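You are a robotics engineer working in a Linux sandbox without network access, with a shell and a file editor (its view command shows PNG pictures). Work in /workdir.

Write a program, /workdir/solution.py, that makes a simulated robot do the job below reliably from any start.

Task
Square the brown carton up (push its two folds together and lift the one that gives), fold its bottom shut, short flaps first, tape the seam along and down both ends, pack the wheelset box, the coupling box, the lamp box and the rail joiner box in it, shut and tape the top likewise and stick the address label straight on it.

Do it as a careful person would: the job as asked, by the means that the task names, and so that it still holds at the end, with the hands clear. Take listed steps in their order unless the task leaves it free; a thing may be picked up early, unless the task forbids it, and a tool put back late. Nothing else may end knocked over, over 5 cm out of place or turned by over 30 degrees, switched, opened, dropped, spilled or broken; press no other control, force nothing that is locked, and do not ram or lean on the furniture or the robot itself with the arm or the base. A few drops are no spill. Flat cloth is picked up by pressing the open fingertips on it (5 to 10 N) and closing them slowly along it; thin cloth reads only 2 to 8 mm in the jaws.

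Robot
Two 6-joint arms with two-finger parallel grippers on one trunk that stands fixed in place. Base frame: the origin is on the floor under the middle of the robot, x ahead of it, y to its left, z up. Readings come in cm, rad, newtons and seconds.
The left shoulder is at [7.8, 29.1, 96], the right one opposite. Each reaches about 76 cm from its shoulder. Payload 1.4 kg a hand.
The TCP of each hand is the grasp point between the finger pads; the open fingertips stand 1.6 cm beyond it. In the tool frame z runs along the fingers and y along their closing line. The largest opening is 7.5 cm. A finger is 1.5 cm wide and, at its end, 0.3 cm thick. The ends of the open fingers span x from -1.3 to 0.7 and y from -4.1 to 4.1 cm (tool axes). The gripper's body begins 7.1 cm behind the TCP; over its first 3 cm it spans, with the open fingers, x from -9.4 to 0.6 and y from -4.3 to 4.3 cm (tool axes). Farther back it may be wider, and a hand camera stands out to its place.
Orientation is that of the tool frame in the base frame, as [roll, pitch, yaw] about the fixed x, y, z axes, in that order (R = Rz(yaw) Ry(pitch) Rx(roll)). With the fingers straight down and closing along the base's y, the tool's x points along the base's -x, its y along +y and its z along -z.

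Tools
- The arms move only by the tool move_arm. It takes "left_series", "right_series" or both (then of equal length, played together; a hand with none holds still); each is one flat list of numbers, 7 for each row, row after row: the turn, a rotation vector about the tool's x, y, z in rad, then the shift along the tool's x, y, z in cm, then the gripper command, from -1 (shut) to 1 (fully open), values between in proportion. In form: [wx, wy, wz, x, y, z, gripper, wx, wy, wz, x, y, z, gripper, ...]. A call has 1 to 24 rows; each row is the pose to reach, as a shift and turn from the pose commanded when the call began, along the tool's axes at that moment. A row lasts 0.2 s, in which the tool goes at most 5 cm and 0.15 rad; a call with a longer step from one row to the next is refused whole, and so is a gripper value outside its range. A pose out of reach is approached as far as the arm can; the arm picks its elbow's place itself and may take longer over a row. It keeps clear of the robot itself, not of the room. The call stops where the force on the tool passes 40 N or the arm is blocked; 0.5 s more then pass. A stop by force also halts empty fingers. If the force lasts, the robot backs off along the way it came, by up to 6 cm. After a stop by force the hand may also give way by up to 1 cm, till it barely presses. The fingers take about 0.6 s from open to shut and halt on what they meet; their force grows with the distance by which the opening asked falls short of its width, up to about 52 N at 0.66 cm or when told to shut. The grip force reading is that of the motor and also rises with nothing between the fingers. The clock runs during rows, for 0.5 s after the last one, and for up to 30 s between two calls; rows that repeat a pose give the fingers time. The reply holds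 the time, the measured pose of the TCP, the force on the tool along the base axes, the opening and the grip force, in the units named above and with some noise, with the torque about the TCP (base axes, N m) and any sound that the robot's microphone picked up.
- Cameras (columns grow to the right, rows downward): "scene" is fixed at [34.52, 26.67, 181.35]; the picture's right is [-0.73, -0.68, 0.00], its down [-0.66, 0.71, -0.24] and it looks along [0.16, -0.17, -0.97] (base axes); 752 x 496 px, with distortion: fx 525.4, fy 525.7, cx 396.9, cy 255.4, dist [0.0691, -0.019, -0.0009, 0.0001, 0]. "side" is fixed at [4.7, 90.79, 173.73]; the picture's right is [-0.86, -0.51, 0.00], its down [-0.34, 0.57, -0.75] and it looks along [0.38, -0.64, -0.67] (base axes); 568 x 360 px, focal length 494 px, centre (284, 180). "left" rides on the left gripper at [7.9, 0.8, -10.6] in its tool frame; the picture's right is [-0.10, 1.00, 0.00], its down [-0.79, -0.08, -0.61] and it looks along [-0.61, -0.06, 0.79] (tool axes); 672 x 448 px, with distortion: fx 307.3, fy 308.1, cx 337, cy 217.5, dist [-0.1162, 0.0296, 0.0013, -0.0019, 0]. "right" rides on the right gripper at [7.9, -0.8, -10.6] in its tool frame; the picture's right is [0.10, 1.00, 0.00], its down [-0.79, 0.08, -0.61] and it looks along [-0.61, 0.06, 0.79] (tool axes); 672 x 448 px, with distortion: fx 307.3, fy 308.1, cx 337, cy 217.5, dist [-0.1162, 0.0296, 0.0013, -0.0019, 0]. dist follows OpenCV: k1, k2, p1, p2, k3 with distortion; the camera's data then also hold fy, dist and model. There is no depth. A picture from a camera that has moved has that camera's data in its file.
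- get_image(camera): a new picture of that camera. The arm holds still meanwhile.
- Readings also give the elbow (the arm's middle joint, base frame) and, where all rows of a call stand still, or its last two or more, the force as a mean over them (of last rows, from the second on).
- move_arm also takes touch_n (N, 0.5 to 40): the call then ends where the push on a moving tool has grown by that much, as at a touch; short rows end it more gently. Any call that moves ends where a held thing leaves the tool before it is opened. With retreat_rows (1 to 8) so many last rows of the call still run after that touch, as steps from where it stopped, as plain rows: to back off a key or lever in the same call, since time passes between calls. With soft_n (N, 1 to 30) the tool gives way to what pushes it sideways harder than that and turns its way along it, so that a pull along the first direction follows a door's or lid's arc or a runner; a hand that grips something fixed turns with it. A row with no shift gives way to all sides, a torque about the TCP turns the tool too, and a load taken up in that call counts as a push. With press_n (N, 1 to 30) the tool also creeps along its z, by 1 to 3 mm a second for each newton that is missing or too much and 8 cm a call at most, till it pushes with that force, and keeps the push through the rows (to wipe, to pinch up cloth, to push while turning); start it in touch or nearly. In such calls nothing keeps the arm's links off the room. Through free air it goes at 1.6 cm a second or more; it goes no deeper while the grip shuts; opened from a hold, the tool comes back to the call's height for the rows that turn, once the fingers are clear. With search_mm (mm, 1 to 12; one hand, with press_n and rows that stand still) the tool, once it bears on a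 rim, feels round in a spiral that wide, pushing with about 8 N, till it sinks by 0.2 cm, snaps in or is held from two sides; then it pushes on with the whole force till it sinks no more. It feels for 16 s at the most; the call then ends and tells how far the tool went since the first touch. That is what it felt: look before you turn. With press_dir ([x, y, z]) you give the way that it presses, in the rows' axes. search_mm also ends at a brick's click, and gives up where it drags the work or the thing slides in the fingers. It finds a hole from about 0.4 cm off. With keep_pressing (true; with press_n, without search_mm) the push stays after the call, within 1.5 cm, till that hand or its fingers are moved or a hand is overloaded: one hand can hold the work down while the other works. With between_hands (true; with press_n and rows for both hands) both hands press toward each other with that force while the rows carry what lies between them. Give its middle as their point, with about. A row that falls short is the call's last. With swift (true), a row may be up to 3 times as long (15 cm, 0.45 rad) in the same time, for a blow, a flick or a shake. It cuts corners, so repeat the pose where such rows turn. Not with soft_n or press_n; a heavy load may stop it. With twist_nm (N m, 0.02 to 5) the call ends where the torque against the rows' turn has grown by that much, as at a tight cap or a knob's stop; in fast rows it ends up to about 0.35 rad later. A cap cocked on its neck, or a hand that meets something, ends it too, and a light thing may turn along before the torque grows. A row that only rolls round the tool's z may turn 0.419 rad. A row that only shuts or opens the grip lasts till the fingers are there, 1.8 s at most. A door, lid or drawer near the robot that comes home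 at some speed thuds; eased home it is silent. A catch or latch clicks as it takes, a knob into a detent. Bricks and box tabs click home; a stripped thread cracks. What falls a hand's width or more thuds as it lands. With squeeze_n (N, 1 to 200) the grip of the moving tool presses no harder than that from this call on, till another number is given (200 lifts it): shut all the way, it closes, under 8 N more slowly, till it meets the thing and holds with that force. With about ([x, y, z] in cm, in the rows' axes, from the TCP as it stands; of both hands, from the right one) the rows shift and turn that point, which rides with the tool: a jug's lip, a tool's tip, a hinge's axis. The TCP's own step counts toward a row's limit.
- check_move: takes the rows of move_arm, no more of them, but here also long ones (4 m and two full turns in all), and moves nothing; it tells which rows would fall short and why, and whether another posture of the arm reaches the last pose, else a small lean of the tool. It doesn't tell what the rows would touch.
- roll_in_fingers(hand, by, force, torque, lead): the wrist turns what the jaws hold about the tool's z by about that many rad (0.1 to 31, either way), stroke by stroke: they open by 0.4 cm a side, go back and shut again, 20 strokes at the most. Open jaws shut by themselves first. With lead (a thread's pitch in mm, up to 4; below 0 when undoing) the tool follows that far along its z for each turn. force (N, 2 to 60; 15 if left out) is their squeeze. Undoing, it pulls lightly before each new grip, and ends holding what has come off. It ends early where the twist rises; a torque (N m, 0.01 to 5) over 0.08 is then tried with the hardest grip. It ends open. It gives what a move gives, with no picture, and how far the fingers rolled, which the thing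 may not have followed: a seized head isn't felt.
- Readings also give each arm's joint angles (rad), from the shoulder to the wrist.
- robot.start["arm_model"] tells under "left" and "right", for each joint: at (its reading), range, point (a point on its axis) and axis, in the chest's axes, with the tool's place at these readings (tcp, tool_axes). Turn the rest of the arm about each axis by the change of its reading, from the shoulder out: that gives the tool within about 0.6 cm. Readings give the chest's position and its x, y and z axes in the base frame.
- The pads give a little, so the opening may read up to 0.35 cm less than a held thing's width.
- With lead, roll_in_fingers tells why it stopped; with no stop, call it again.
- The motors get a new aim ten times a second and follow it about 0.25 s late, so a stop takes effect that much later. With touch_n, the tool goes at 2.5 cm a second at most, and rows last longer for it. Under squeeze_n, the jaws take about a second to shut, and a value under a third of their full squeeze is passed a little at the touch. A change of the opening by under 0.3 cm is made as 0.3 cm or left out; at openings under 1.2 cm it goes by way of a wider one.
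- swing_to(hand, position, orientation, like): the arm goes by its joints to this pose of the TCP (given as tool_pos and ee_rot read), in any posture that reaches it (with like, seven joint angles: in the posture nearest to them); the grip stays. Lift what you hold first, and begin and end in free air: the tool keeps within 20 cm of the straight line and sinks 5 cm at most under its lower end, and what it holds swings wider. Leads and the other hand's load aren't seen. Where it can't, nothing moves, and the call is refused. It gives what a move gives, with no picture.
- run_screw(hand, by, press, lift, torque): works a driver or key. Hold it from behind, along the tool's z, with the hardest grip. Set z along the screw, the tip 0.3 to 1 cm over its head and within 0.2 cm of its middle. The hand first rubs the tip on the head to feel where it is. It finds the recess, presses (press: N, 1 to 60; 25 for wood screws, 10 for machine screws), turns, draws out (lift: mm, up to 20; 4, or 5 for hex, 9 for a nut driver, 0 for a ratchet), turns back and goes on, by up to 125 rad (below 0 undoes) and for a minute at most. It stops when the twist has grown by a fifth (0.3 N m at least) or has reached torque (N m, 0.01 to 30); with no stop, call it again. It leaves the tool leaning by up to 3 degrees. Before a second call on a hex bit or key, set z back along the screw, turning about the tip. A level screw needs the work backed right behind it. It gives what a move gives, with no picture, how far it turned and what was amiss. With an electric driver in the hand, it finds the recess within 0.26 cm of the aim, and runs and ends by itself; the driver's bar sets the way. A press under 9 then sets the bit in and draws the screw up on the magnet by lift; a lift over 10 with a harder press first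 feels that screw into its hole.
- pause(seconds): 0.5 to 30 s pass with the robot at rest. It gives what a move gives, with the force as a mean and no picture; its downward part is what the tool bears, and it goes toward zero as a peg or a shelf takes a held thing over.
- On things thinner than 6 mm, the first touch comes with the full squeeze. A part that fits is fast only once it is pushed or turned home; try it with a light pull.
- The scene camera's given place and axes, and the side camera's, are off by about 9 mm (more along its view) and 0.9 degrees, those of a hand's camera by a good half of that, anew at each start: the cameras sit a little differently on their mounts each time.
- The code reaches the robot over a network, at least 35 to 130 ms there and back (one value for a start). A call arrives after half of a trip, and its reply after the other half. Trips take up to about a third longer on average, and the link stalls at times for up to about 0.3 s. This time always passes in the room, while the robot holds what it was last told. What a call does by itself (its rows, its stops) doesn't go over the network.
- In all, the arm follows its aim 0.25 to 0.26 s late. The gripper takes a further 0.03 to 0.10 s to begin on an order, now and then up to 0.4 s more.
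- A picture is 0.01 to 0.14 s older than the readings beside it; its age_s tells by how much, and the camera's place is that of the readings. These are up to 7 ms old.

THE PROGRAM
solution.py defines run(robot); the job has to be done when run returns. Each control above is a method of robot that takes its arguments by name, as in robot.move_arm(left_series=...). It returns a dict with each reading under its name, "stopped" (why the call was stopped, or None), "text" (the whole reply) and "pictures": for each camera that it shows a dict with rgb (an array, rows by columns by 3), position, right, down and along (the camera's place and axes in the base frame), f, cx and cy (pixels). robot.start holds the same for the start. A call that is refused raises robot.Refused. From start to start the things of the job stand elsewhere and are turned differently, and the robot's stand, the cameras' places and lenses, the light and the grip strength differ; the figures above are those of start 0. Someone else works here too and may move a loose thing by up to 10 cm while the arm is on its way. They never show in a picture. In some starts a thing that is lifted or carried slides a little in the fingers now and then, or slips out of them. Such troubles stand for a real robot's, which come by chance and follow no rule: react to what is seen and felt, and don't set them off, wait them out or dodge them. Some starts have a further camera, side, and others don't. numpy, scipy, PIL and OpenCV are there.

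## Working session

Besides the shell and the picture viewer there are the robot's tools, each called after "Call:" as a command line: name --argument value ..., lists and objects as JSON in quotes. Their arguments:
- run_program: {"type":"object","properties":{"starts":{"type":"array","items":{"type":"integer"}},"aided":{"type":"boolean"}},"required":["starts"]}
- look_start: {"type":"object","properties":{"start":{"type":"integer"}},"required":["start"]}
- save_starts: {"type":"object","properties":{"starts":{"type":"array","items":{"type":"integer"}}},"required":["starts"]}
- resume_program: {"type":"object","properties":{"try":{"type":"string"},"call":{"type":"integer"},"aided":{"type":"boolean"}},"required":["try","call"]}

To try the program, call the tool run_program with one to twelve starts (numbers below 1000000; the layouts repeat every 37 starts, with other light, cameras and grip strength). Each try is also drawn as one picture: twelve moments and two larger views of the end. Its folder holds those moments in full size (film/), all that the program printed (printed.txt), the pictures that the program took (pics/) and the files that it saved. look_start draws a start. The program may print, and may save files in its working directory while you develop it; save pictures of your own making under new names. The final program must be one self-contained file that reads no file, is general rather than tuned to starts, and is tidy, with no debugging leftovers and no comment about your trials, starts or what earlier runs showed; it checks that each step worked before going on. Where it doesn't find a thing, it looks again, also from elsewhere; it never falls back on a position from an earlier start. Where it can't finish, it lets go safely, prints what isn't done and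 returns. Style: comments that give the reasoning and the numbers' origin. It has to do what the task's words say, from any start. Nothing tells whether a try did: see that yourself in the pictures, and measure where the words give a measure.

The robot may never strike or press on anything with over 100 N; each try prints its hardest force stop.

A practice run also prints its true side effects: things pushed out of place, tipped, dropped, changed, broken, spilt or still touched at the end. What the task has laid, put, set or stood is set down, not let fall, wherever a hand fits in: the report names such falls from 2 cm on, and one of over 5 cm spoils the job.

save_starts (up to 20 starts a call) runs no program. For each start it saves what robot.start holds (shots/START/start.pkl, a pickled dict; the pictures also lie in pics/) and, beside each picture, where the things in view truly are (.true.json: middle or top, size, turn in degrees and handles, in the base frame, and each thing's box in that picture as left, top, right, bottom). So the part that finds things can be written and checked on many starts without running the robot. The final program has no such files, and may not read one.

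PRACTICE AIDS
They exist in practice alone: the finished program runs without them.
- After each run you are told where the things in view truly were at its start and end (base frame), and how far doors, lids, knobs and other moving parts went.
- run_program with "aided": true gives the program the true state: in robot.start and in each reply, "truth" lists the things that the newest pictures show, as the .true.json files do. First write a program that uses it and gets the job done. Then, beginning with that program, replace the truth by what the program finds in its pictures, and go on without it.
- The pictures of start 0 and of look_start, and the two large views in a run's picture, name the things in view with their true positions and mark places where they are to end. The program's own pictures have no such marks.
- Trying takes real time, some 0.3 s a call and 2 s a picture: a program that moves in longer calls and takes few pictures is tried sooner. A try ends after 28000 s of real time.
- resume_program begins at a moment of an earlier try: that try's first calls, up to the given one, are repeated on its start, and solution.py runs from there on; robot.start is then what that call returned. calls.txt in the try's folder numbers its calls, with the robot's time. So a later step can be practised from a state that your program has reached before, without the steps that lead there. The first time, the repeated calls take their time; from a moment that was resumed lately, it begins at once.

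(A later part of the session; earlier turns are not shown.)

```bash
cd /workdir && sed -n 420,900p src/f_job.py
```

```text
        corners = rests.at(GUN_CORNERS)
        free = ((corners[..., 0].min(1) > self.front + 2)
                & (distances(corners, self.rig.blocks(("bench", "gun"))).min((1, 2)) > 5))
        free[0] = True
        # Pointing down, the fingers reach 44 cm.
        faults += np.maximum(length((rests.at(HANDLE) - self.left.arm.turret)[:, :2]) - 44, 0)
        return rests.pick(free), (faults + 8 * (rests.at(GUN_MIDDLE)[:, 2] - BENCH))[free]

    def rests_in_reach(self, grip, joints, rests, faults):
        """Adds to the faults how tight each rest is for the arm in this grip, and how far
        the arm has to swing from these joint angles."""
        tool = rests.then(grip)
        ease = np.min([self.left.eases(Goal(tool.p + way, tool.R, gap=WIDE), self.rig.blocks(["gun"]))
                       for way in (NOTHING, 4 * Z - 4 * tool.R[..., 2])], 0)
        swing = np.abs(self.left.joints_for(tool)[0] - joints) @ LEVERS
        return faults + np.interp(ease, (0, 0.1, 0.3, 1), (1000, 20, 4, 0)) + 0.15 * swing

    def lay_gun_down(self):
        """At the best rest that there is a way to, or else right where it is."""
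        rig, hand = self.rig, self.left
        hand.work_with(NOTHING)
        rests, faults = self.gun_rests()
        faults = self.rests_in_reach(self.gun_grip, hand.joints, rests, faults)
        rest = on_bench(Pose(hand.tip, hand.R).then(self.gun_grip.inverse()))
        for best in np.argsort(faults)[:min((faults < 500).sum(), 12):3]:
            p, R = rests.pick(best).then(self.gun_grip)
            if rig.try_travel({hand: Goal(p + 5 * Z, R)}):
                rest = rests.pick(best)
                break
        p, R = rest.then(self.gun_grip)
        rig.go(hand, Goal(p + 0.5 * Z, R), step=0.8)
        hand.let_go()
        rig.obstacles["gun"] = gun_blocks(rest)
        rig.go(hand, Goal(p, R))
        self.let_gun_go()
        if length(rest.p - self.gun_park.p) < 0.1:
            self.note_gun(self.gun_park)

    def fetch_gun(self):
        """Brings a gun that has fallen or been moved back to its park. Each round gets it
        nearer, or nearer to lying right side up."""
        shoved_from = NOTHING
        for _ in range(8):
            views = []
            for goal in SCANNING:
                self.rig.travel({self.left: goal})
                views.append(self.look("left"))
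            views.append(self.look())
            for view in views:
                view.covers += self.rig.obstacles.get("carton", [])
            gun, evidence = find_gun(views)
            if evidence < GUN_EVIDENCE:
                raise Snag("the gun is not to be found")
            place = Place(vec(*gun.p[:2], BENCH), bearing(gun.R[:, 0]))
            if gun.R[2, 2] > cos(15) and not place.differs(self.gun_park, 2, 8):
                return self.note_gun(place)
            self.rig.obstacles["gun"] = gun_blocks(gun)
            fault, grip, skew = self.best_gun_grip(gun)
            shove = self.drag_gun if abs(gun.R[2, 2]) > cos(50) else self.topple_gun
            if fault > (75 if length(gun.p - shoved_from) > 3 else 500) and shove(gun):
                shoved_from = gun.p
            elif fault < 500:
                self.carry_gun(gun, grip, skew)
            else:
                break
        raise Snag("the gun can't be got back to its place")

    def best_gun_grip(self, gun):
        """The grip that allows the best rest, what speaks against it, and how far the fingers
        are turned from it. They may come 20 degrees askew: they turn the gun as they shut."""
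        rig, hand = self.rig, self.left
        grips, (rests, faults) = gun_grips(), self.gun_rests()
        tools, options = gun.then(grips), [(np.inf, None, None)]
        for skew in [NOTHING] + [np.radians(angle) * axis for angle in (20, -20) for axis in (gun.R[:, 0], Z)]:
            R = turn(skew) @ tools.R
            ease = np.min([hand.eases(Goal(tools.p - back * R[..., 2], R, gap=WIDE), rig.blocks(["card"]))
                           for back in (0, 2, 4, 7)], 0)
            joints, room = hand.joints_for(Goal(tools.p + 4 * Z, R))
            # The farther a grip is from the centre of mass, the sooner the gun droops in it.
            options += [(30 * length(skew) + 25 * (1 - ease[k]) + length(grips.p[k] - GUN_MIDDLE)
                         + self.rests_in_reach(grips.pick(k), joints[k], rests, faults).min(), grips.pick(k), turn(skew))
                        for k in np.flatnonzero((ease > 0.15) & (room > 0.03))]
        return min(options, key=lambda option: option[0])

    def carry_gun(self, gun, grip, skew):
        rig, hand = self.rig, self.left
        p, R = gun.then(grip)
        far, *near = [Goal(p - back * skew @ R[:, 2], skew @ R, gap=WIDE) for back in (7, 4, 0)]
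        rig.travel({hand: far})
        rig.go(hand, *near, step=1)
        rig.grip(hand, 0, squeeze_n=200)
        if hand.width < 1.5:
            return self.let_gun_go()
        self.hold_gun(grip)
        rig.shift(hand, NOTHING, 4 * Z, step=1)
        self.lay_gun_down()

    def reach_out(self, points, gap):
        """Goals that take the left fingertips through the points, slanted outward as far as
        the reach demands, or None."""
        def goals(style):
            axes = [aim(bearing(point - self.left.arm.turret) + style[0], style[1]) for point in points]
            return [Goal(point - 0.7 * R[:, 0], R, gap=gap) for point, R in zip(points, axes)]

        best = goals(self.rig.choose(self.left, product((0, -15, -30), (30, 40, 50, 58)), goals, ("gun", "card")))
        return best if self.rig.ease(self.left, best, ("gun", "card")) > -0.5 else None

    def topple_gun(self, gun):
        """Tips a gun that stands on edge onto its plate. Gives whether that can be done."""
        rim, side = gun.at(HUB) + (ROLL_RADIUS - 1.5) * Z, gun.R[:, 2] * (1, 1, 0)
        goals = self.reach_out([rim + 7 * side + 6 * Z, rim + 7 * side, rim - 5 * side, rim + 6 * Z], 0)
        if goals:
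            self.rig.travel({self.left: goals[0]})
            self.rig.go(self.left, *goals[1:], step=0.8)
        return bool(goals)

    def drag_gun(self, gun):
        """Draws a lying gun past the carton and nearer, with the fingertips bearing on its
        roll; they shut on the knob there, if it is uppermost. Gives whether that can be done."""
        rig, hand = self.rig, self.left
        top = gun.at(HUB) + 2.7 * Z
        clear = self.gun_park.p[1] - 15 - gun.at(GUN_CORNERS)[:, 1].min()
        end = vec(self.front + 9, top[1] + clear, top[2])
        goals = length(end - top) > 6 and self.reach_out(
            [top + 4 * Z, top, top + (-4, max(clear, 0), 0), end, end + 5 * Z], 5.5)
        if goals:
            rig.travel({hand: goals[0]})
            lower = rig.feel({hand: goals[1]._replace(push=-10 * Z)}) * Z
            rig.grip(hand, 0, squeeze_n=200)
            rig.obstacles["gun"] = gun_blocks(gun._replace(p=gun.p + end - top))
            rig.go(hand, *[Goal(goal.p - lower, goal.R, -10 * Z) for goal in goals[2:4]], step=1)
            rig.go(hand, goals[3]._replace(p=goals[3].p - lower), goals[4])
        return bool(goals)

    # -- Squaring -------------------------------------------------------------------------

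    def lying_spot(self):
        """Where the hands get at the short flaps of the lying carton with their cameras
        between trunk and bench: far out, but short of the card, 35 cm behind the front."""
        return Place(vec(min(51.5, self.front + 20.5), np.clip(self.board_edge + 29, 20, 27), BENCH), -6)

    def flat_spot(self):
        """The right fingertip needs 4 cm between its fold and the board. If that puts the
        carton far to the left, it has to lie nearer for the right arm to reach."""
        x, y, _ = self.lying_spot().p
        more = max(self.board_edge + 29 - y, 0)
        return Place(vec(min(x, 51.5 - more), y + more, BENCH), min(more, 5) - 6)

    def drag_flat(self, target):
        """Slides the flat carton with a fingertip on each of its upper walls."""
        def tip(style, place, height, force=0):
            x, y, azimuth, tilt = style
            R = aim(azimuth, tilt)
            return Goal(place.at(x, y, height) - 0.6 * R[:, 0], R, -force * Z, 0)

        styles = {hand: self.rig.choose(
            hand, [(x, y, azimuth, tilt) for tilt in (15, 30, 45) for x in (0, -4)],
            lambda style: [tip(style, place, height) for place in (self.places["flat carton"], target)
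                           for height in (1, 5)], without=("flat carton",))
            for hand, y, azimuth in ((self.left, 5, -10), (self.right, -19, 40))}

        def tips(place, height, force=0):
            return {hand: tip(style, place, height, force) for hand, style in styles.items()}

        flat = self.reach_for("flat carton", partial(tips, height=5), "scene")
        stations = tips(flat, 1.3), tips(flat, 0.9, 6), tips(target, 0.9, 6), tips(target, 1.3), tips(target, 5)
        self.rig.move({hand: [goals[hand] for goals in stations] for hand in styles}, step=1)
        self.note("flat carton", target)
        self.search("flat carton")

    def square(self):
        if self.carton is None:
            self.open_flat()
        self.lean_over()
        self.see_carton("shear")
        if abs(self.carton.shear) > 12:
            raise Snag("the carton doesn't stay square")

    def open_flat(self):
        """The right fingertip has to bear on its fold at the height of the crease, about a
        centimetre above where it bears on the bench; only then do the two layers part.
        Lower, the carton is lifted shut; higher, the fingertip slips over it."""
        height = 0.95
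        for _ in range(8):
            if self.places["flat carton"].differs(self.flat_spot(), 2, 4):
                self.drag_flat(self.flat_spot())
            change = self.raise_wall(height)
            if not change:
                return
            height += change
            self.search("flat carton")
        raise Snag("the flat carton doesn't open")

    def raise_wall(self, height):
        """Pushes the folds together and lifts the right one till its wall is upright; the
        left fingertip stands on the bench as a stop. If the carton stays flat, it gives how
        much higher the next try should be."""
        rig, left, right = self.rig, self.left, self.right
        stop_pose = rz(15) @ ry(-12) @ aim(-90, 24, 90)
        low_pose = rz(-12) @ ry(-14) @ rx(30) @ aim(0, 0)
        wall = 2 * HALF_X

        def beside(flat, up=2.2):
            return {left: Goal(flat.at(0.3, HALF_Y + 1.5, up), flat.R @ stop_pose, gap=0),
                    right: Goal(flat.at(0.3, -HALF_Y - wall - 1.5, up), flat.R @ low_pose, gap=0)}

        def squeeze(*stations):
            """Lifts and pushes; gives how far apart the folds then are."""
            rig.move({left: [Goal(stop, left.goal.R, -0.6 * force * along - 6 * Z) for _, force in stations],
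                      right: [Goal(start + up * Z, flat.R @ low_pose, force * along) for up, force in stations]},
                     step=0.5)
            return length(right.tip - left.tip)

        def arc(angle, high_pose):
            # The creases push back with 8 N at first and 4 N at last. Only a harder push,
            # aimed toward the other fold, keeps the lower wall on the bench.
            push = rx(-0.7 * angle) @ Y * np.interp(angle, (35, 70), (12, 7))
            return Goal(start - 0.5 * Z + (along * (1 - cos(angle)) + Z * sin(angle)) * wall,
                        flat.R @ blend(low_pose, high_pose, (angle - 20) / 60), flat.R @ push)

        def let_go(change):
            rig.move({hand: [Goal(hand.tip - hand.goal.R[:, 2], hand.goal.R), goal]
                      for hand, goal in beside(flat, 4).items()})
            return change

        flat = self.reach_for("flat carton", beside, "scene")
        along = flat.R @ Y
        rig.move({hand: [goal._replace(push=-4 * Z)] for hand, goal in beside(flat, 0.2).items()}, step=0.5)
        rig.go(left, Goal(left.tip, left.goal.R, -6 * Z))
        rig.settle(right, Goal(right.tip + height * Z, right.goal.R), within=0.07)
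        rig.shift(right, 3.6 * along, step=0.5)
        stop, start = left.tip, right.tip
        flat_length = squeeze((1, 4), (2.5, 4))
        # The creases give at 10 to 16 N.
        if flat_length < 2 * HALF_Y + wall - 1.5 or squeeze((2.5, 10), (2.5, 19)) < flat_length - 2.5:
            return let_go(-0.2)
        squeeze((2.5, 12))
        high_pose = rig.choose(right, [rz(5) @ ry(-a) @ rx(b) @ aim(0, 0) for a, b in ((32, 32), (38, 37), (44, 42))],
                               lambda pose: [arc(a, pose) for a in (50, 90)], without=("flat carton",))
        rig.go(right, arc(20, high_pose), arc(35, high_pose), step=1)
        # With the wall raised by 35 degrees, the folds are 1.6 cm closer than when flat;
        # the harder push adds 0.5 cm to that in the readings.
        closer = flat_length - length(right.tip - left.tip)
        if not 1.1 < closer < 3.5:
            rig.go(right, arc(15, high_pose), Goal(start, flat.R @ low_pose, along * 2), step=1)
            return let_go(0.16 if closer < 2 else -0.12)
        # The stop has to make way for the left wall. Friction on the bench takes over.
        bear = flat.R @ vec(0, 2, -11)
        rig.go(right, *[arc(a, high_pose) for a in range(45, 80, 10)], arc(82, high_pose)._replace(push=bear), step=1.2)
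        rig.go(left, Goal(stop + 0.5 * Z + along, left.goal.R), Goal(stop + 3 * Z + 4 * along, left.goal.R))
        rig.go(right, arc(90, high_pose)._replace(push=bear), step=1.2)
        del rig.obstacles["flat carton"]
        self.note_carton(Carton(Place(start + along * (wall + HALF_Y + 0.3) - flat.R @ X * 0.3, flat.yaw), True, False))
        return 0

    def lean_over(self):
        """The creases spring back by about 50 degrees. So the carton is leant 45 degrees
        past square by a fingertip on its upper wall, and kept so while they creep."""
        rig, left, right = self.rig, self.left, self.right
        place, begin = self.carton.place, int(90 + self.carton.shear)
        pose = place.R @ ry(-25) @ aim(-90, 20, 90)
        # The creases of the lower wall lie one card up, and the fingertip two more above that.
        pivot = vec(*place.at(0, -2 - HALF_X * sin(self.carton.shear), 0)[:2], BENCH + 2 * CARD)

        def on_top(angle, radius):
            return Goal(pivot + place.R @ vec(0, -cos(angle), sin(angle)) * radius, pose, gap=0)

        top = on_top(begin, 2 * HALF_X)
        rig.travel({left: top._replace(p=top.p + 3 * Z)})
        pivot += (0.3 - rig.feel({left: top._replace(p=top.p + 0.3 * Z, push=-5 * Z)})) * Z
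        if length(right.tip - place.p) < 20:
            rig.shift(right, 1.5 * Z - place.R @ Y * 3)
        rig.go(left, *[on_top(a, 13.9) for a in range(begin, 125, 10)], on_top(130, 14.1), on_top(136, 14.1), step=1.2)
        rig.pause(10)
        rig.go(left, *[on_top(a, 14.3) for a in (130, 120, 110, 100, 88)], on_top(88, 18), step=1.2)
        self.note_carton(self.carton._replace(shear=0))

    # -- Turning --------------------------------------------------------------------------

    def tumble(self, grip, radius, after):
        """A quarter turn, near side up. The carton is pinched between two fingertips on its
        end walls, at grip (x and z), off its centre of mass toward the side that is to come
        up. Lifted by radius, it swings round under its own weight; it is set down as after.
        """
        after = after.grounded()
        end = Place(after.place.at(grip[1], 0, -grip[0]), after.place.yaw)
        # Swinging, the far side reaches out by the radius, which must stay short of the card.
        # The hands sag by 0.4 cm, and the carton creeps down in the pinch by up to 1 cm.
        high = Place(vec(min(end.p[0] - 2, 61 - radius), end.p[1], BENCH + radius + 2.2), end.yaw)

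        def path(place):
            start = Place(place.at(grip[0], 0, grip[1]), place.yaw)
            return [start, Place(start.p + (high.p - start.p) * (0.4, 0.15, 0.5), start.yaw), high,
                    Place(end.p + end.R @ vec(-1.5, 0, 1.2), end.yaw), Place(end.p + 0.1 * Z, end.yaw)]

        # 4 N hold the carton's 1 N with room to spare, and still let it swing.
        self.attitudes = [after, self.carton._replace(place=after.place).grounded()]
        self.carry(path, 4)
        self.note_carton(after)
        self.see_carton()
        if self.carton.lying != after.lying:
            raise Snag("the carton has swung back")

    def bring(self, spot, distance=3, angle=8):
        """Slides the carton to a spot, unless it is about there."""
        target = self.carton._replace(place=spot).grounded()
        # The lying tube would buckle in a firm pinch halfway up its walls.
        lower, force = (4, 3) if target.lying else (0, 6)
        if self.carton.place.differs(target.place, distance, angle):
            self.carry(lambda start: [Place(p - lower * Z, yaw) for p, yaw in (start, target.place)], force)
            self.note_carton(target)
            self.see_carton(*() if target.foot_shut else ["shear"])

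    def carry(self, path, force):
        """Pinches the end walls and takes the line between the fingertips along a path,
        which is a function of the carton's place."""
        rig = self.rig

        def touch(hand, style, axis, half, force=0):
            azimuth, tilt = style
            R = aim(axis.yaw / 2 - hand.side * azimuth, tilt, 90 * hand.side)
            # The corner on the camera's side is the one that touches.
            return Goal(axis.at(0, hand.side * half, 0) - 0.7 * R[:, 0], R, axis.R @ Y * -hand.side * force, 0)

        styles = {hand: rig.choose(hand, [(first - less, tilt) for tilt in (70, 62, 54) for less in (0, 8, 16)],
                                   lambda style: [touch(hand, style, axis, half) for axis in path(self.carton.place)
                                                  for half in (END, END + 3)], without=("carton",))
                  for hand, first in ((self.left, 65), (self.right, 72))}

        def pinch(axis, half, force=0):
            return {hand: touch(hand, style, axis, half, force) for hand, style in styles.items()}

        def follow(stations):
            rig.move({hand: [goals[hand] for goals in stations] for hand in styles}, step=1)

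        axes = path(self.approach(lambda place: pinch(path(place)[0], END + 3)))
        half = END - rig.feel(pinch(axes[0], END, force), before=0.9, beyond=1.3, stride=0.3)
        follow([pinch(axis, half, force) for axis in axes[1:3]])
        if axes[3:]:
            rig.pause(2)   # for the swing to die down
            follow([pinch(axis, half, force) for axis in axes[3:]])
        follow([pinch(axes[-1], half + away) for away in (1, 3.5)])

    def work_spot(self, least_y=14, from_board=16.5, from_feeder=35):
        """The right hand passes over the boxes, but not over a feeder at the board's near end."""
        label = self.places["label"].p
        if label[0] < self.places["board"].p[0]:
            least_y = max(least_y, label[1] + from_feeder)
        return Place(vec(np.clip(self.front + 10, 45, 48), max(least_y, self.board_edge + from_board), 0), WORK_YAW)

    def standing_spot(self):
        """Where the carton is stood up; the right wrist can't follow it round to the working yaw."""
        return Place(self.work_spot(from_board=13.5, from_feeder=29).p - X, -6)

    def packing_spot(self):
        """Farther left, to leave room for handing the boxes over."""
        return self.work_spot(25, 28)._replace(yaw=-16)

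    def stand_up(self):
        """The open tube would shear in a pinch, so each hand grips a short flap. The wrists
        pitch through only half the turn; then they take a new grip, one after the other."""
        if not self.carton.lying:
            return
        rig = self.rig

        def on_flap(hand, start, spot, grip, turned, up=0.7, out=0, gap=None):
            """A grip is how far across the flap it is, and the tilt it would have at no turn."""
            across, tilt = grip
            middle = start.p + (spot.p - start.p) * min(turned / 45, 1)
            middle[2] = BENCH + OPEN * sin(turned) + (MID_X + CARD / 2) * cos(turned) + up
            R = rz(start.yaw + (spot.yaw - start.yaw) * turned / 90) @ ry(turned)
            return Goal(middle + R @ vec(2.6 - OPEN - out, hand.side * MID_Y, across), R @ aim(0, tilt), gap=gap)

        def easiest(spot, grips, stations):
            """The best grip for each hand, and the ease of the one that is worse off."""
            def goals(hand, grip):
                return [on_flap(hand, self.carton.place, spot, grip, *station) for station in stations]

            best = {hand: rig.choose(hand, grips, partial(goals, hand), without=("carton",)) for hand in rig.hands}
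            return best, min(rig.ease(hand, goals(hand, grip), without=("carton",)) for hand, grip in best.items())

        # Low on the flap at first, for the fingers' slanted backs to clear the upper flap.
        def first_grips(spot):
            return easiest(spot, [(-4.8, tilt) for tilt in (72, 68, 65, 62)], ((0, 0, 3.5), (0, 0), (45,)))

        def second_grips(spot):
            return easiest(spot, [(across, tilt) for across in (1, -2) for tilt in range(108, 145, 5)],
                           ((45,), (90,), (90, 0.2, 3)))

        spot = self.standing_spot()
        spots = [Place(spot.p + X * x, spot.yaw + yaw) for x in (1, -1) for yaw in (-6, 0, 6)]
        spot = max(spots, key=lambda spot: min(second_grips(spot)[1], 0.7))
        if first_grips(spot)[1] < 0.15:
            self.bring(self.lying_spot(), 0)
        if self.carton.shear < -6:
            self.square()
        first, second = first_grips(spot)[0], second_grips(spot)[0]
        start = self.approach(lambda place: {
            hand: on_flap(hand, place, spot, grip, 0, 8, 4.5, 4.5) for hand, grip in first.items()})

        def together(grips, *stations, **options):
            rig.move({hand: [on_flap(hand, start, spot, grip, *station) for station in stations]
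                      for hand, grip in grips.items()}, **options)

        together(first, (0, 0, 3.5), (0, 0))
        for hand in rig.hands:
            self.grip_card(hand)
        self.attitudes = [self.carton._replace(place=spot, lying=lying).grounded() for lying in (True, False)]
        together(first, *[(turned,) for turned in (0, 15, 30, 45)], step=1.2)
        for hand, grip in second.items():
            rig.grip(hand, 2)
            together({hand: grip}, (45,))
            self.grip_card(hand)
        together(second, (60,), (75,), (90,), (90, 0.2), step=1.2)
        self.note_carton(self.carton._replace(place=spot, lying=False))
        together(second, (90, 0.2, 0, 3), (90, 0.2, 0, 3))
        rig.move({hand: [Goal(hand.goal.p - 6 * hand.goal.R[:, 2], hand.goal.R)] for hand in rig.hands})
        self.see_carton("shear")
        if self.carton.lying:
            raise Snag("the carton has fallen back")

    def grip_card(self, hand):
        self.rig.grip(hand, 0, squeeze_n=200)
        if hand.width < 0.12:
            raise Snag("the fingers missed the flap")

    def turn_over(self):
        """Two more quarter turns. The open flaps draw the centre of mass 1.1 cm their way."""
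        spot = self.packing_spot()
        spot.p[1] = min(spot.p[1], 26)   # farther left, the hand would come down on the gun
        if not self.carton.foot_shut:
            self.tumble((-4, -1.1), np.hypot(OPEN - 1.1, MID_X + 4), Carton(spot, True, True))
        if self.carton.lying:
            self.tumble((-3.4, 0), np.hypot(SHUT + 3.4, MID_X), Carton(spot, False, True))

    # -- Folding --------------------------------------------------------------------------

    def fold_short_flaps(self):
        """A push on one flap would slide the light carton, so each is first creased while
        the other hand backs the opposite wall. They spring back by two fifths of their
        deepest fold, so both are then pushed as far into the carton as they go."""
        for hand in self.rig.hands:
            if getattr(self.carton, hand.name) < 30:
                self.push_short_flaps([hand], 84)
        self.push_short_flaps(self.rig.hands, 134)
        if min(self.carton.left, self.carton.right) < 62:
            raise Snag("a short flap stands up again")

    def push_short_flaps(self, pushers, deepest):
        if self.carton.foot_shut:
            # Far to the left, the left wrist can't follow a carton that is turned so much.
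            spot = self.work_spot()
            self.bring(spot._replace(yaw=np.interp(spot.p[1], (17, 24), (WORK_YAW, -9))))
        else:
            self.bring(self.standing_spot(), 4, 16)   # sliding may shear the open tube
        rig = self.rig
        begin = {hand: getattr(self.carton, hand.name) for hand in pushers}
        fingers = hand_points(0)
        fingers = fingers[fingers[:, 2] > -8] + 0.3 * X

        def on_flap(hand, style, place, angle, force=5.5, off=0):
            if hand in pushers:
                # A crease yields at about 30 N cm, 27 degrees from where it rests.
                angle, radius = max(angle, begin[hand]), np.interp(angle, (40, 60), (5, 5.6))
                force = min(force, 0.2 * (angle - begin[hand]))
            else:
                angle, radius, force = 0, -1.5, min(force, 0.2 * angle) * cos(angle)
            azimuth, roll, x = style
            R = aim(-hand.side * azimuth, np.interp(angle, (60, 134), (60, 34)), hand.side * roll)
            inward = -hand.side * Y
            outward, normal = inward * sin(angle) + Z * cos(angle), Z * sin(angle) - inward * cos(angle)
            points = fingers @ R.T
            stands_off = -(points @ normal)[points @ outward + radius < FLAP].min()
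            tip = (vec(x, hand.side * MID_Y, SHORT_HINGE) + outward * radius
                   + normal * (stands_off + CARD / 2 + off) + 0.3 * R[:, 0])
            return Goal(place.at(*tip), place.R @ R, place.R @ -normal * force, 0)

        # Only these slants keep the hand between the long flaps and off the end wall.
        styles = {hand: rig.choose(hand, [(54, 50, 0), (50, 45, 0.3), (46, 48, 0.2)],
                                   lambda style: [on_flap(hand, style, self.carton.place, a, off=off)
                                                  for a, off in ((0, 3), (70, 3), (90, 0), (deepest, 0))],
```

```bash
cd /workdir && sed -n 900,1392p src/f_job.py
```

```text
                                                  for a, off in ((0, 3), (70, 3), (90, 0), (deepest, 0))],
                                   without=("carton",))
                  for hand in rig.hands}
        place = self.approach(lambda place: {hand: on_flap(hand, styles[hand], place, 0, off=3) for hand in rig.hands})

        def fold(stations, step):
            rig.move({hand: [on_flap(hand, styles[hand], place, *station) for station in stations]
                      for hand in rig.hands}, step=step)

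        self.note_carton(self.carton._replace(**{hand.name: 0.58 * deepest for hand in pushers}))
        fold([(a,) for a in (0, *range(14, deepest + 1, 10))], 0.7)
        rig.pause(2)
        fold([(share * deepest, force) for share, force in ((0.9, 4), (0.78, 2), (0.67, 1), (0.56, 0))]
             + [(0.52 * deepest, 0, 2), (35, 0, 4)], 1.5)
        self.see_carton("shear", "left", "right")

    def fold_long_flaps(self):
        """Creases the long flaps, the far one first, so that they lean well in."""
        if min(self.carton.left, self.carton.right) < 62:
            self.fold_short_flaps()
        self.bring(self.work_spot())
        for name, side in (("far", 1), ("near", -1)):
            if getattr(self.carton, name) < 28:
                self.roll_flap(name, side)
                self.see_carton("near", "far")
            if getattr(self.carton, name) < 28:
                raise Snag(f"the {name} flap stands up again")

    def roll_flap(self, name, side):
        """Takes a long flap by its right corner and rolls it in about its crease. A push
        would slide the light carton; a twist doesn't. The short flaps' edges would jam the
        first long flap, so the left hand keeps them down till that flap lies over them."""
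        rig, left, right = self.rig, self.left, self.right
        begin = getattr(self.carton, name)

        def corner(place, tilt, angle, out=0, force=0, gap=None):
            R = ry(-side * angle)
            tip = vec(side * MID_X, 0, LONG_HINGE) + R @ vec(0, -8 - out, 5.2)
            return Goal(place.at(*tip), place.R @ R @ aim(90, tilt), -force * Z, gap)

        def bar(place, style, back=0):
            # Leaning, the fingers' slanted backs lie level across the gap, on both short flaps.
            # High up, the wrist has to tilt forward.
            lean, azimuth, x = style
            R = place.R @ ry(-lean - 2.5 * max(back - 6, 0)) @ aim(azimuth - 90, 41, 180)
            return Goal(place.at(x, -5.4, SHORT_HINGE - 0.4) + back * (0.8 * Z + 0.3 * place.R @ Y), R, gap=0)

        def roll(*angles):
            """The crease's 35 N cm would tip the carton, if the hand didn't bear down."""
            rig.go(right, *[corner(place, tilt, max(a, begin), force=5) for a in angles], step=0.7)

        def ease_in(angle):
            # A free flap bends the wrist by 4 degrees; a jammed one pries the fingers apart.
            roll(angle)
            if length(rotvec(right.R.T @ right.goal.R)) > np.radians(7) or right.width > 0.42:
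                rig.go(right, corner(place, tilt, begin), step=0.8)
                raise Snag("the flap is jammed")

        tilt = rig.choose(right, (78, 70, 62), lambda tilt: [
            corner(self.carton.place, tilt, a, out, gap=4.5) for a, out in ((0, 6), (45, 6), (80, 0))],
            without=("carton",))
        style = rig.choose(left, ((8, 8, 0.5), (16, 4, 0.5), (24, 0, 1.5)), lambda style: [
            bar(self.carton.place, style, back) for back in (0, 6, 14)], without=("carton",))
        first = side > 0

        def ready(place):
            goals = {right: corner(place, tilt, begin, out=6, gap=4.5)}
            return {left: bar(place, style, 12), **goals} if first else goals

        place = self.approach(ready)
        if first:
            rig.go(left, bar(place, style, 5))
            rig.go(left, bar(place, style)._replace(push=-4 * Z), step=0.7)
        rig.go(right, corner(place, tilt, begin))
        self.grip_card(right)
        roll(begin)
        ease_in(16)
        ease_in(32)
        if first:
            rig.go(left, *[bar(place, style, back) for back in (2, 6, 14)])
        self.note_carton(self.carton._replace(**{name: 42}))
        roll(45, 58, 70, 82)
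        rig.go(right, *[corner(place, tilt, a, force=force) for a, force in ((68, 3), (56, 1), (45, 0))], step=1.2)
        rig.grip(right, 2.5)
        rig.shift(right, place.R @ Y * -6)

    # -- Taping ---------------------------------------------------------------------------

    def tape(self):
        """One hand holds the gun, so the other can't both keep the two flaps down and stay
        out of its way. It keeps them down from the right while their left half is taped;
        then it only has to steady the carton for the whole strip."""
        if len(self.carton.taped) < len(STRETCHES):
            self.fold_long_flaps()
            self.take_gun()
            if min(self.carton.near, self.carton.far) < 80:
                self.tack()
            self.lay_strip()
            self.lay_gun_down()
        self.see_carton()

    def roller(self, y, z, lean, push=(0, 0)):
        """The roller at y and z in the seam's plane. Lean is how far the gun's handle is
        ahead of it; the push is along y and z."""
        place = self.carton.place
        return Goal(place.at(0, y, z), place.R @ rx(-lean) @ aim(0, 90), place.R @ vec(0, *push))

    def stroke(self, *stations, step=0.5):
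        """Rolls through the stations; gives how often tape was heard coming off the roll."""
        before = self.rig.heard["rip"]
        self.rig.go(self.left, *[self.roller(*station) for station in stations], step=step)
        return self.rig.heard["rip"] - before

    def note_tape(self, stretch, rips):
        """The roll is heard every 2 to 4 cm of tape that sticks."""
        if rips >= (4 if stretch == "seam" else 1):
            self.carton = self.carton._replace(taped={stretch, *self.carton.taped})

    def tail(self):
        """How low the roller goes on the end walls: on the second seam, not onto the first one's tape."""
        return 0.8 if self.carton.foot_shut else -0.2

    def tack(self):
        rig, left, right = self.rig, self.left, self.right
        top = SHUT + ROLLER_RADIUS

        def astride(place, tilt, angle, force=0, up=0):
            # Each finger's lower corner stays on its flap 5.6 cm from the crease.
            R = place.R @ aim(90, tilt)
            x = MID_X - 5.6 * sin(angle) + CARD / 2 * cos(angle)
            z = LONG_HINGE + 5.6 * cos(angle) + CARD / 2 * sin(angle) + up
            return Goal(place.at(0, -5, z) - 0.7 * R[:, 0], R, -force * Z, min(2 * x, WIDE))

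        tilt = rig.choose(right, (56, 64), lambda tilt: [
            astride(self.carton.place, tilt, a, up=up) for a, up in ((40, 4), (90, 0))], without=("carton",))
        place = self.approach(lambda place: {right: astride(place, tilt, 40, up=4)})
        rig.go(right, *[astride(place, tilt, a, force) for a, force in (
            (40, 0), (50, 3), (60, 7), (70, 10), (80, 12), (90, 14))], step=0.6)
        # Under this load the carton may sway on its open flaps, and the tape only takes
        # within 1.4 cm of the seam.
        self.note_carton(self.carton._replace(near=90, far=90, left=90, right=90).mended(self.look()))
        rig.travel({left: self.roller(3, top + 3.5, 38)})
        self.check_grip()
        top -= rig.feel({left: self.roller(2.5, top, 38, (0, -8))}, before=1.2, stride=0.5)
        rips = self.stroke((9.6, top, 38, (1, -8))) + self.down_left_end()
        rig.shift(right, NOTHING, 4 * Z - place.R @ Y * 3, step=1)
        if rips < 3:
            raise Snag("the tape didn't take")

    def down_left_end(self):
        """Lifts off at the left edge (rolling over it, the roller would drop), starts again
        right under it, rolls down and leans the blade onto the wall to cut."""
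        top = self.carton.place.local(self.left.p)[2]
        wall, high, low = END + ROLLER_RADIUS, top - 2, top - 5.8 + self.tail()
        self.stroke((10.4, top + 0.5, 45), (wall + 1.5, top + 0.4, 55), (wall + 1.8, high, 58), step=0.8)
        wall -= self.rig.feel({self.left: self.roller(wall, high, 58, (-6, 0))}, before=0.8)
        cuts = self.rig.heard["snap"]
        rips = self.stroke((wall, low, 58, (-6, -1)))
        for lean in (33, 22):
            self.stroke((wall + 0.2, low, lean, (-4, 0)))
            if self.rig.heard["snap"] > cuts:
                self.note_tape("left end", rips)
                break
        self.stroke((wall + 4, low + 1, 30), (wall + 8, top + 4, 20), step=2)
        if self.rig.heard["snap"] == cuts:
            raise Snag("the tape wasn't cut")
        return rips

    def lay_strip(self):
        rig, left, right = self.rig, self.left, self.right
        top, wall = SHUT + ROLLER_RADIUS, -END - ROLLER_RADIUS

        def steady(place, azimuth, up=0, force=0):
            return Goal(place.at(5, -6, SHUT + 0.65 + up), place.R @ aim(azimuth, 75, -10), -force * Z, 0)

        azimuth = rig.choose(right, (117, 112, 107), lambda azimuth: [
            steady(self.carton.place, azimuth, up) for up in (0, 3)], without=("carton",))
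        self.note_carton(self.carton.mended(self.look()))
        place = self.approach(lambda place: {right: steady(place, azimuth, 3)})
        rig.feel({right: steady(place, azimuth, force=13)})
        self.note_carton(self.carton.mended(self.look()))
        rig.travel({left: self.roller(wall - 2, top + 1, 15)})   # leaning, the roll clears the right arm
        self.stroke((wall - 2, 3, 12), (wall - 2.2, self.tail(), 0), step=1.5)
        self.check_grip()
        wall += rig.feel({left: self.roller(wall, self.tail(), 0, (6, 0))}, before=1.2, beyond=2.5, stride=0.6)
        self.note_tape("right end", self.stroke((wall, 4.2, 0, (6, 0))))
        # Still pushing, the roller climbs over the edge and springs onto the top.
        self.stroke((wall + 0.7, 5, 0, (4, 0)), (wall + 0.7, 5.8, 0, (4, 0)), (wall + 2.3, top + 0.2, 0, (2, 0)))
        seam = self.stroke((wall + 3.1, top, 3, (1, -4)), (wall + 4.1, top, 8, (1, -8)), (-4, top, 15, (1, -8)),
                           (2, top, 25, (1, -8)))
        top = place.local(left.p)[2]
        self.note_tape("seam", seam + self.stroke((6, top, 30, (1, -8)), (9.6, top, 38, (1, -8))))
        self.down_left_end()
        rig.shift(right, NOTHING, 4 * Z, step=1)
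        for stretch in STRETCHES:
            if stretch not in self.carton.taped:
                raise Snag(f"the tape didn't take on the {stretch}")

    # -- Packing --------------------------------------------------------------------------

    def pack(self, name):
        """Only the right arm reaches the board, and only the left one down into the carton:
        the box is handed over by way of the bench. The boxes go side by side on the floor,
        since a pile would be in the short flaps' way."""
        self.put_boxes_down()
        if name in self.lost:
            self.find_box(name)
        self.lost.add(name)
        if not self.is_packed(name):
            self.bring(self.packing_spot())
            if self.left_grasp(name, self.places[name])[1] < 0.4:
                self.hand_over(name)
            self.put_in(name)
            self.find_box(name)
            self.see_carton()
            if not self.is_packed(name):
                raise Snag(f"the {name} is not in the carton")
        del self.rig.obstacles[name]

    def is_packed(self, name):
        return self.ground(self.places[name].p) == BENCH + 2 * CARD

    def find_box(self, name):
        """The carton's walls can hide a box from the scene camera, but not from a hand above them."""
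        if self.is_packed(name):
            self.rig.travel({self.left: self.way_in(name, self.carton.place)[0]})
            if self.spot(self.look("left"), name, [self.places[name]], 6, 90):
                return
        self.search(name)

    def from_above(self, name, place, lean, up=0, tilt=0):
        """The left hand on a box that lies along the x of place. Only leaning, with its
        camera raised toward the carton's end, does the hand fit between the flaps."""
        (long, wide, high), (end, _) = self.sizes[name], SLOTS[name]
        return Goal(place.at(end * min(1.4, long / 2 - 1.6), 0, high - 1) + up * Z,
                    place.R @ rx(-tilt) @ ry(-end * lean) @ aim(0, 0, 90 + 90 * end), gap=wide + 2.6)

    def left_grasp(self, name, place):
        """How the left hand best takes a box, as a function of the height above it, and
        how easy that is."""
        def ease(grasp):
            return self.rig.ease(self.left, [grasp(0), grasp(4.5)], without=(name, "board"))

        grasps = [partial(self.from_above, name, place._replace(yaw=place.yaw + about), lean)
                  for lean in (PACKING_LEAN, 8) for about in (0, 180)]
        grasp = max(grasps, key=lambda grasp: min(ease(grasp), 0.6))
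        return grasp, ease(grasp)

    def right_grasp(self, name, place, style, up=0):
        """The right hand on a box from behind: tilt, turn against the box, place along it."""
        tilt, skew, x = style
        _, wide, high = self.sizes[name]
        return Goal(place.at(x, 0, high - 1.3) + up * Z, aim(place.yaw + skew, tilt),
                    gap=WIDE if skew else wide + 2.8)

    def grasp_box(self, hand, name, goal):
        rig, box = self.rig, self.places[name]
        rig.go(hand, goal, step=1.2)
        rig.grip(hand, 0, squeeze_n=18)
        if abs(hand.width - self.sizes[name][1]) > 0.6:
            rig.grip(hand, goal.gap)
            rig.shift(hand, 6 * Z)
            raise Snag(f"the fingers missed the {name}")
        del rig.obstacles[name]
        # Its refuge is over the bench to the left of the carton, where it hides nothing.
        hand.take(name, [(*(box.at(x, 0, 1.6) - goal.p) @ goal.R, 2) for x in (-2, 0, 2)],
                  Goal(vec(self.front + 8, self.carton.place.p[1] + 24 * hand.side, 92), aim(0, 15)))
        hand.source = goal._replace(gap=0), box
        rig.shift(hand, 4.5 * Z)

    def set_box_down(self, hand, goal, place, play):
        name = hand.holds
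        self.rig.feel({hand: goal._replace(push=-2 * Z, gap=0)}, before=0.8, stride=0.4)
        hand.let_go()
        self.note(name, place)
        self.rig.grip(hand, self.sizes[name][1] + play)

    def put_boxes_down(self):
        """Takes a box that a snag has left in a hand back to where it came from."""
        for hand in self.rig.hands:
            if hand.holds in BOXES:
                goal, place = hand.source
                self.rig.travel({hand: goal._replace(p=goal.p + 3.5 * Z)})
                self.set_box_down(hand, goal, place, 2)
                self.rig.shift(hand, 4.5 * Z)

    def hand_over(self, name):
        rig, right = self.rig, self.right
        long = self.sizes[name][0]
        spots = [Place(vec(self.front + x, max(self.board_edge + 5.5, y), BENCH), yaw)
                 for y in (3, 0, -3) for x in (5, 7, 3) for yaw in (40, 25, 55, 70)]
        spot = rig.choose(self.left, spots, lambda spot: [
            self.from_above(name, spot, PACKING_LEAN, up) for up in (0, 4.5)])

        def at_spot(style, up=0):
            tilt, _, x = style   # the fingers turn a box their way as they shut
            return self.right_grasp(name, spot, (tilt, 0, x), up)

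        def goals(place, style):
            return [goal for up in (0, 4.5) for goal in (self.right_grasp(name, place, style, up), at_spot(style, up))]

        def easiest(place):
            place = place._replace(yaw=fold_angle(place.yaw - 20, 180) + 20)
            styles = [(tilt, skew, x) for skew in (0, 15, -15, 28) for x in (0, 1.3 - long / 2)
                      for tilt in (20, 28, 35, 42, 48)]
            return place, rig.choose(right, styles, partial(goals, place), without=(name, "board"))

        def ease(place):
            return rig.ease(right, goals(*easiest(place)), without=(name, "board"))

        for _ in range(3):
            if ease(self.places[name]) < 0.2:
                self.draw_box(name, ease)
        box, style = easiest(self.reach_for(
            name, lambda place: {right: self.right_grasp(name, *easiest(place), 4.5)}, "right"))
        self.grasp_box(right, name, self.right_grasp(name, box, style))
        rig.travel({right: at_spot(style, 3.5)._replace(gap=0)})
        self.set_box_down(right, at_spot(style), spot, 2)
        rig.shift(right, 4.5 * Z)
        self.search(name)

    def draw_box(self, name, ease):
        """Slides a box to where it is easier to grasp, with the fingertips bearing on its top.
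        With its camera to the side, the hand reaches farther than it does to grasp. Tilted by
        over 45 degrees, it would bear with a finger's slippery back instead of its pad."""
        rig, hand, box = self.rig, self.right, self.places[name]
        long, wide, high = self.sizes[name]
        rim = np.array([box.at(x * long / 2, y * wide / 2, 1) for x in (-1, 0, 1) for y in (-1, 0, 1)])
        others = rig.blocks(("bench", "board", name))

        def is_free(shift):
            return (distances(np.linspace(rim, rim + shift, 9)[1:], others).min() > 0.6
                    and all(self.ground(box.p + shift * 1.2 * share) == self.ground(box.p) for share in (0.5, 1)))

        def merit(shift):
            return min(ease(box._replace(p=box.p + shift)), 0.6) - length(shift) / 100

        def on_top(place, style, up=0, push=NOTHING):
            inset, skew, tilt, roll = style
            near = np.clip(place.local(hand.arm.turret)[0], inset - long / 2, long / 2 - inset)
            R = aim(bearing(place.p - hand.arm.turret) + skew, tilt, roll)
            return Goal(place.at(near, 0, high + 0.3 + up) + 0.3 * R[:, 0], R, push, 0)

        def goals(end, style):
            return [on_top(place, style, up) for place in (box, end) for up in (0, 2)]

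        shifts = filter(is_free, [rz(azimuth) @ X * way for way in (3, 6, 9, 12) for azimuth in range(90, 290, 20)])
        for shift in sorted([NOTHING, *shifts], key=merit, reverse=True):
            if shift is NOTHING:
                return
            end = box._replace(p=box.p + shift)
            style = rig.choose(hand, product((long / 2, 1.1), (0, 12, -12, 24, 36), (25, 35, 44), (90, -90)),
                               partial(goals, end), without=(name, "board"), enough=0.6)
            if rig.ease(hand, goals(end, style), without=(name, "board")) > 0:
                break
        box = self.reach_for(name, lambda place: {hand: on_top(place, style, 2)}, "scene")
        lower = rig.feel({hand: on_top(box, style, push=-4 * Z)})
        pull = 2.5 * shift / length(shift) - 4 * Z
        rig.go(hand, on_top(box, style, -lower, pull), on_top(end, style, -lower, pull),
               on_top(end, style, -lower), on_top(end, style, 2), step=0.7)
        self.note(name, end)
        self.search(name)

    def slot(self, name, carton, x):
        end = SLOTS[name][0] * (6.2 - min(1.4, self.sizes[name][0] / 2 - 1.6))
        return Place(carton.at(x, end, 2 * CARD - SHUT), carton.yaw + 90)

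    def way_in(self, name, carton):
        """High up, the wrist has to tilt forward. The tips go out to their row once the hand's
        body is between the walls; there, only these tilts keep both it and the motor on the
        back of the wrist off the flaps."""
        row = SLOTS[name][1]
        tilt = 17 if row > 0 else 1
        stations = (1.5, 18, 18), (1.3, 11, 12), (0.8, 6, 6), (row, 3, tilt), (row, 0.1 + 0.03 * tilt, tilt)
        return [self.from_above(name, self.slot(name, carton, x), PACKING_LEAN, up, tilt)._replace(gap=None)
                for x, up, tilt in stations]

    def put_in(self, name):
        rig, hand = self.rig, self.left
        box = self.reach_for(name, lambda place: {hand: self.left_grasp(name, place)[0](4.5)}, "left")
        self.grasp_box(hand, name, self.left_grasp(name, box)[0](0))
        carton = self.approach(lambda place: {hand: self.way_in(name, place)[0]})
        *way, floor = self.way_in(name, carton)
        self.way_out, self.places[name] = way[::-1], self.slot(name, carton, SLOTS[name][1])
        rig.go(hand, *way[1:], step=1.2)
        self.set_box_down(hand, floor, self.places[name], 1.2)
        rig.go(hand, *self.way_out, step=2)
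        self.way_out = []

    # -- The label ------------------------------------------------------------------------

    def stick_label(self):
        if not self.label_laid:
            if self.right.holds != "label":
                self.draw_label()
            self.lay_label()
        self.press_label()

    @staticmethod
    def label_seat(carton):
        """On the near flap and the tape, along the seam, as the instruction card shows it."""
        return Place(carton.at(-2.9, 0, SHUT), carton.yaw + 90)

    @staticmethod
    def on_label(label, grip, back=0, up=0, gap=None):
        """The right hand on the label's free end, or that much beyond it."""
        x, y, skew, tilt = grip
        return Goal(label.at(x - back, y, up), aim(label.yaw + skew, tilt, -90), gap=gap)

    def draw_label(self):
        """The fingertips reach 1.6 cm over the label's end. If that points away, they come
        from the side, with their straight edges along the feeder's lip; the carton is then
        turned first, till the wrist can bring the label over it in that grip."""
        rig, right = self.rig, self.right
        grips = [(-4.1, 0, 0, tilt) for tilt in (78, 72, 66, 60)] + [(-4.7, 0.5, -92, 84), (-5.2, 0.5, -100, 84)]
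        grip = rig.choose(right, grips, lambda grip: [
            self.on_label(self.places["label"], grip, back, gap=3) for back in (0, 4)], without=("label",))
        self.label_grip = (*grip[:3], 76)   # so tilted, the lower finger's back is level

        def over(carton):
            return [self.on_label(self.label_seat(carton), self.label_grip, back, up) for back, up in ((0, 1), (0, 5), (9, 4))]

        spots = [Place(vec(*self.work_spot().p[:2], BENCH + SHUT), yaw) for yaw in range(WORK_YAW, 20, 5)]
        self.bring(rig.choose(right, [self.carton.place, *spots], over, without=("carton",), enough=0.4), 2, 3)
        label = self.reach_for("label", lambda label: {right: self.on_label(label, grip, 4, gap=3)}, "scene")
        rig.go(right, self.on_label(label, grip), step=1)
        rig.grip(right, 0, squeeze_n=200)
        rig.go(right, self.on_label(label, grip, 3.5, 0.5), self.on_label(label, grip, 4, 7), step=0.8)
        # It droops by 30 degrees.
        p, R = self.on_label(Place(NOTHING, 0), grip)[:2]
        right.take("label", [(*(vec(x - 4, y, -0.4 * x) - p) @ R, 1) for x in (0, 4.5, 9) for y in (-3.5, 3.5)], right.goal)

    def see_label(self, seat, up=0):
        """The label's place near its seat, or None."""
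        label, score = self.look().find(label_shape(False), seat._replace(p=seat.p + up * Z), 4, 20)
        return label._replace(p=label.p - up * Z) if score > 0.6 else None

    def dab(self, label, azimuth, along, across, force=0, up=0):
        return Goal(label.at(along, across, up + 0.3), label.R @ aim(azimuth, 25), -force * Z, 0)

    def lay_label(self):
        """The label would stay on the right hand's finger, so the left one presses it on before
        it is let go. Till then it doesn't stick, and can be set straight."""
        rig, left, right, grip = self.rig, self.left, self.right, self.label_grip
        held = seat = self.label_seat(self.approach(lambda place: {right: self.on_label(self.label_seat(place), grip, up=5)}))
        for _ in range(3):
            rig.go(right, self.on_label(held, grip, up=1), step=0.8)
            label = self.see_label(seat, 0.5)
            if label is None:
                right.let_go()
                raise Snag("the label hasn't come along")
            if not label.differs(seat, 1.5, 4):
                break
            rig.shift(right, 2 * Z)
            held = Place(seat.at(*label.local(held.p)), held.yaw + seat.yaw - label.yaw)
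        azimuths = (-110,) if grip[2] == 0 else (-150, -165, -135)   # clear of the right hand's camera
        azimuth = next((azimuth for azimuth in azimuths if rig.try_travel({left: self.dab(seat, azimuth, 4, 0, up=3)})), None)
        if azimuth is None:
            raise Snag("there is no way for the left hand to the label")
        rig.feel({left: self.dab(seat, azimuth, 4, 0, 8)})
        rig.grip(right, 1)
        right.let_go()
        self.label_laid = True
        rig.go(right, self.on_label(held, grip, 4, 0.9), self.on_label(held, grip, 9, 4), step=0.6)
        rig.shift(left, NOTHING, 2 * Z)

    def press_label(self):
        rig, left = self.rig, self.left
        self.rest(self.right)
        seat = self.label_seat(self.approach(lambda place: {left: self.dab(self.label_seat(place), -110, 4.4, 0, up=3)}))
        lower = rig.feel({left: self.dab(seat, -110, 4.4, 0, 8)})
        for along in (4.4, 2.2, 0, -2.2, -4.4):
            rig.go(left, *[self.dab(seat, -110, along, across, force, up - lower) for across in (0, -2.5, 2.5)
                           for force, up in ((0, 1.5), (0, 0), (8, 0), (0, 0), (0, 1.5))], step=1)
        rig.shift(left, 4 * Z)
        self.see_carton()
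        seat = self.label_seat(self.carton.place)
        label = self.see_label(seat)
        if label is None or label.differs(seat, 3, 6):
            raise Snag("the label doesn't sit straight on its place")


def run(robot):
    job = Job(robot)
    steps = job.steps()
    for done, (_, step) in enumerate(steps):
        try:
            job.attempt(step)
        except Snag as snag:
            job.give_up()
            print(f"Stopped, since {snag}. Not done: {'; '.join(name for name, _ in steps[done:])}.")
            return
    print("The carton is packed, taped and labelled.")
```

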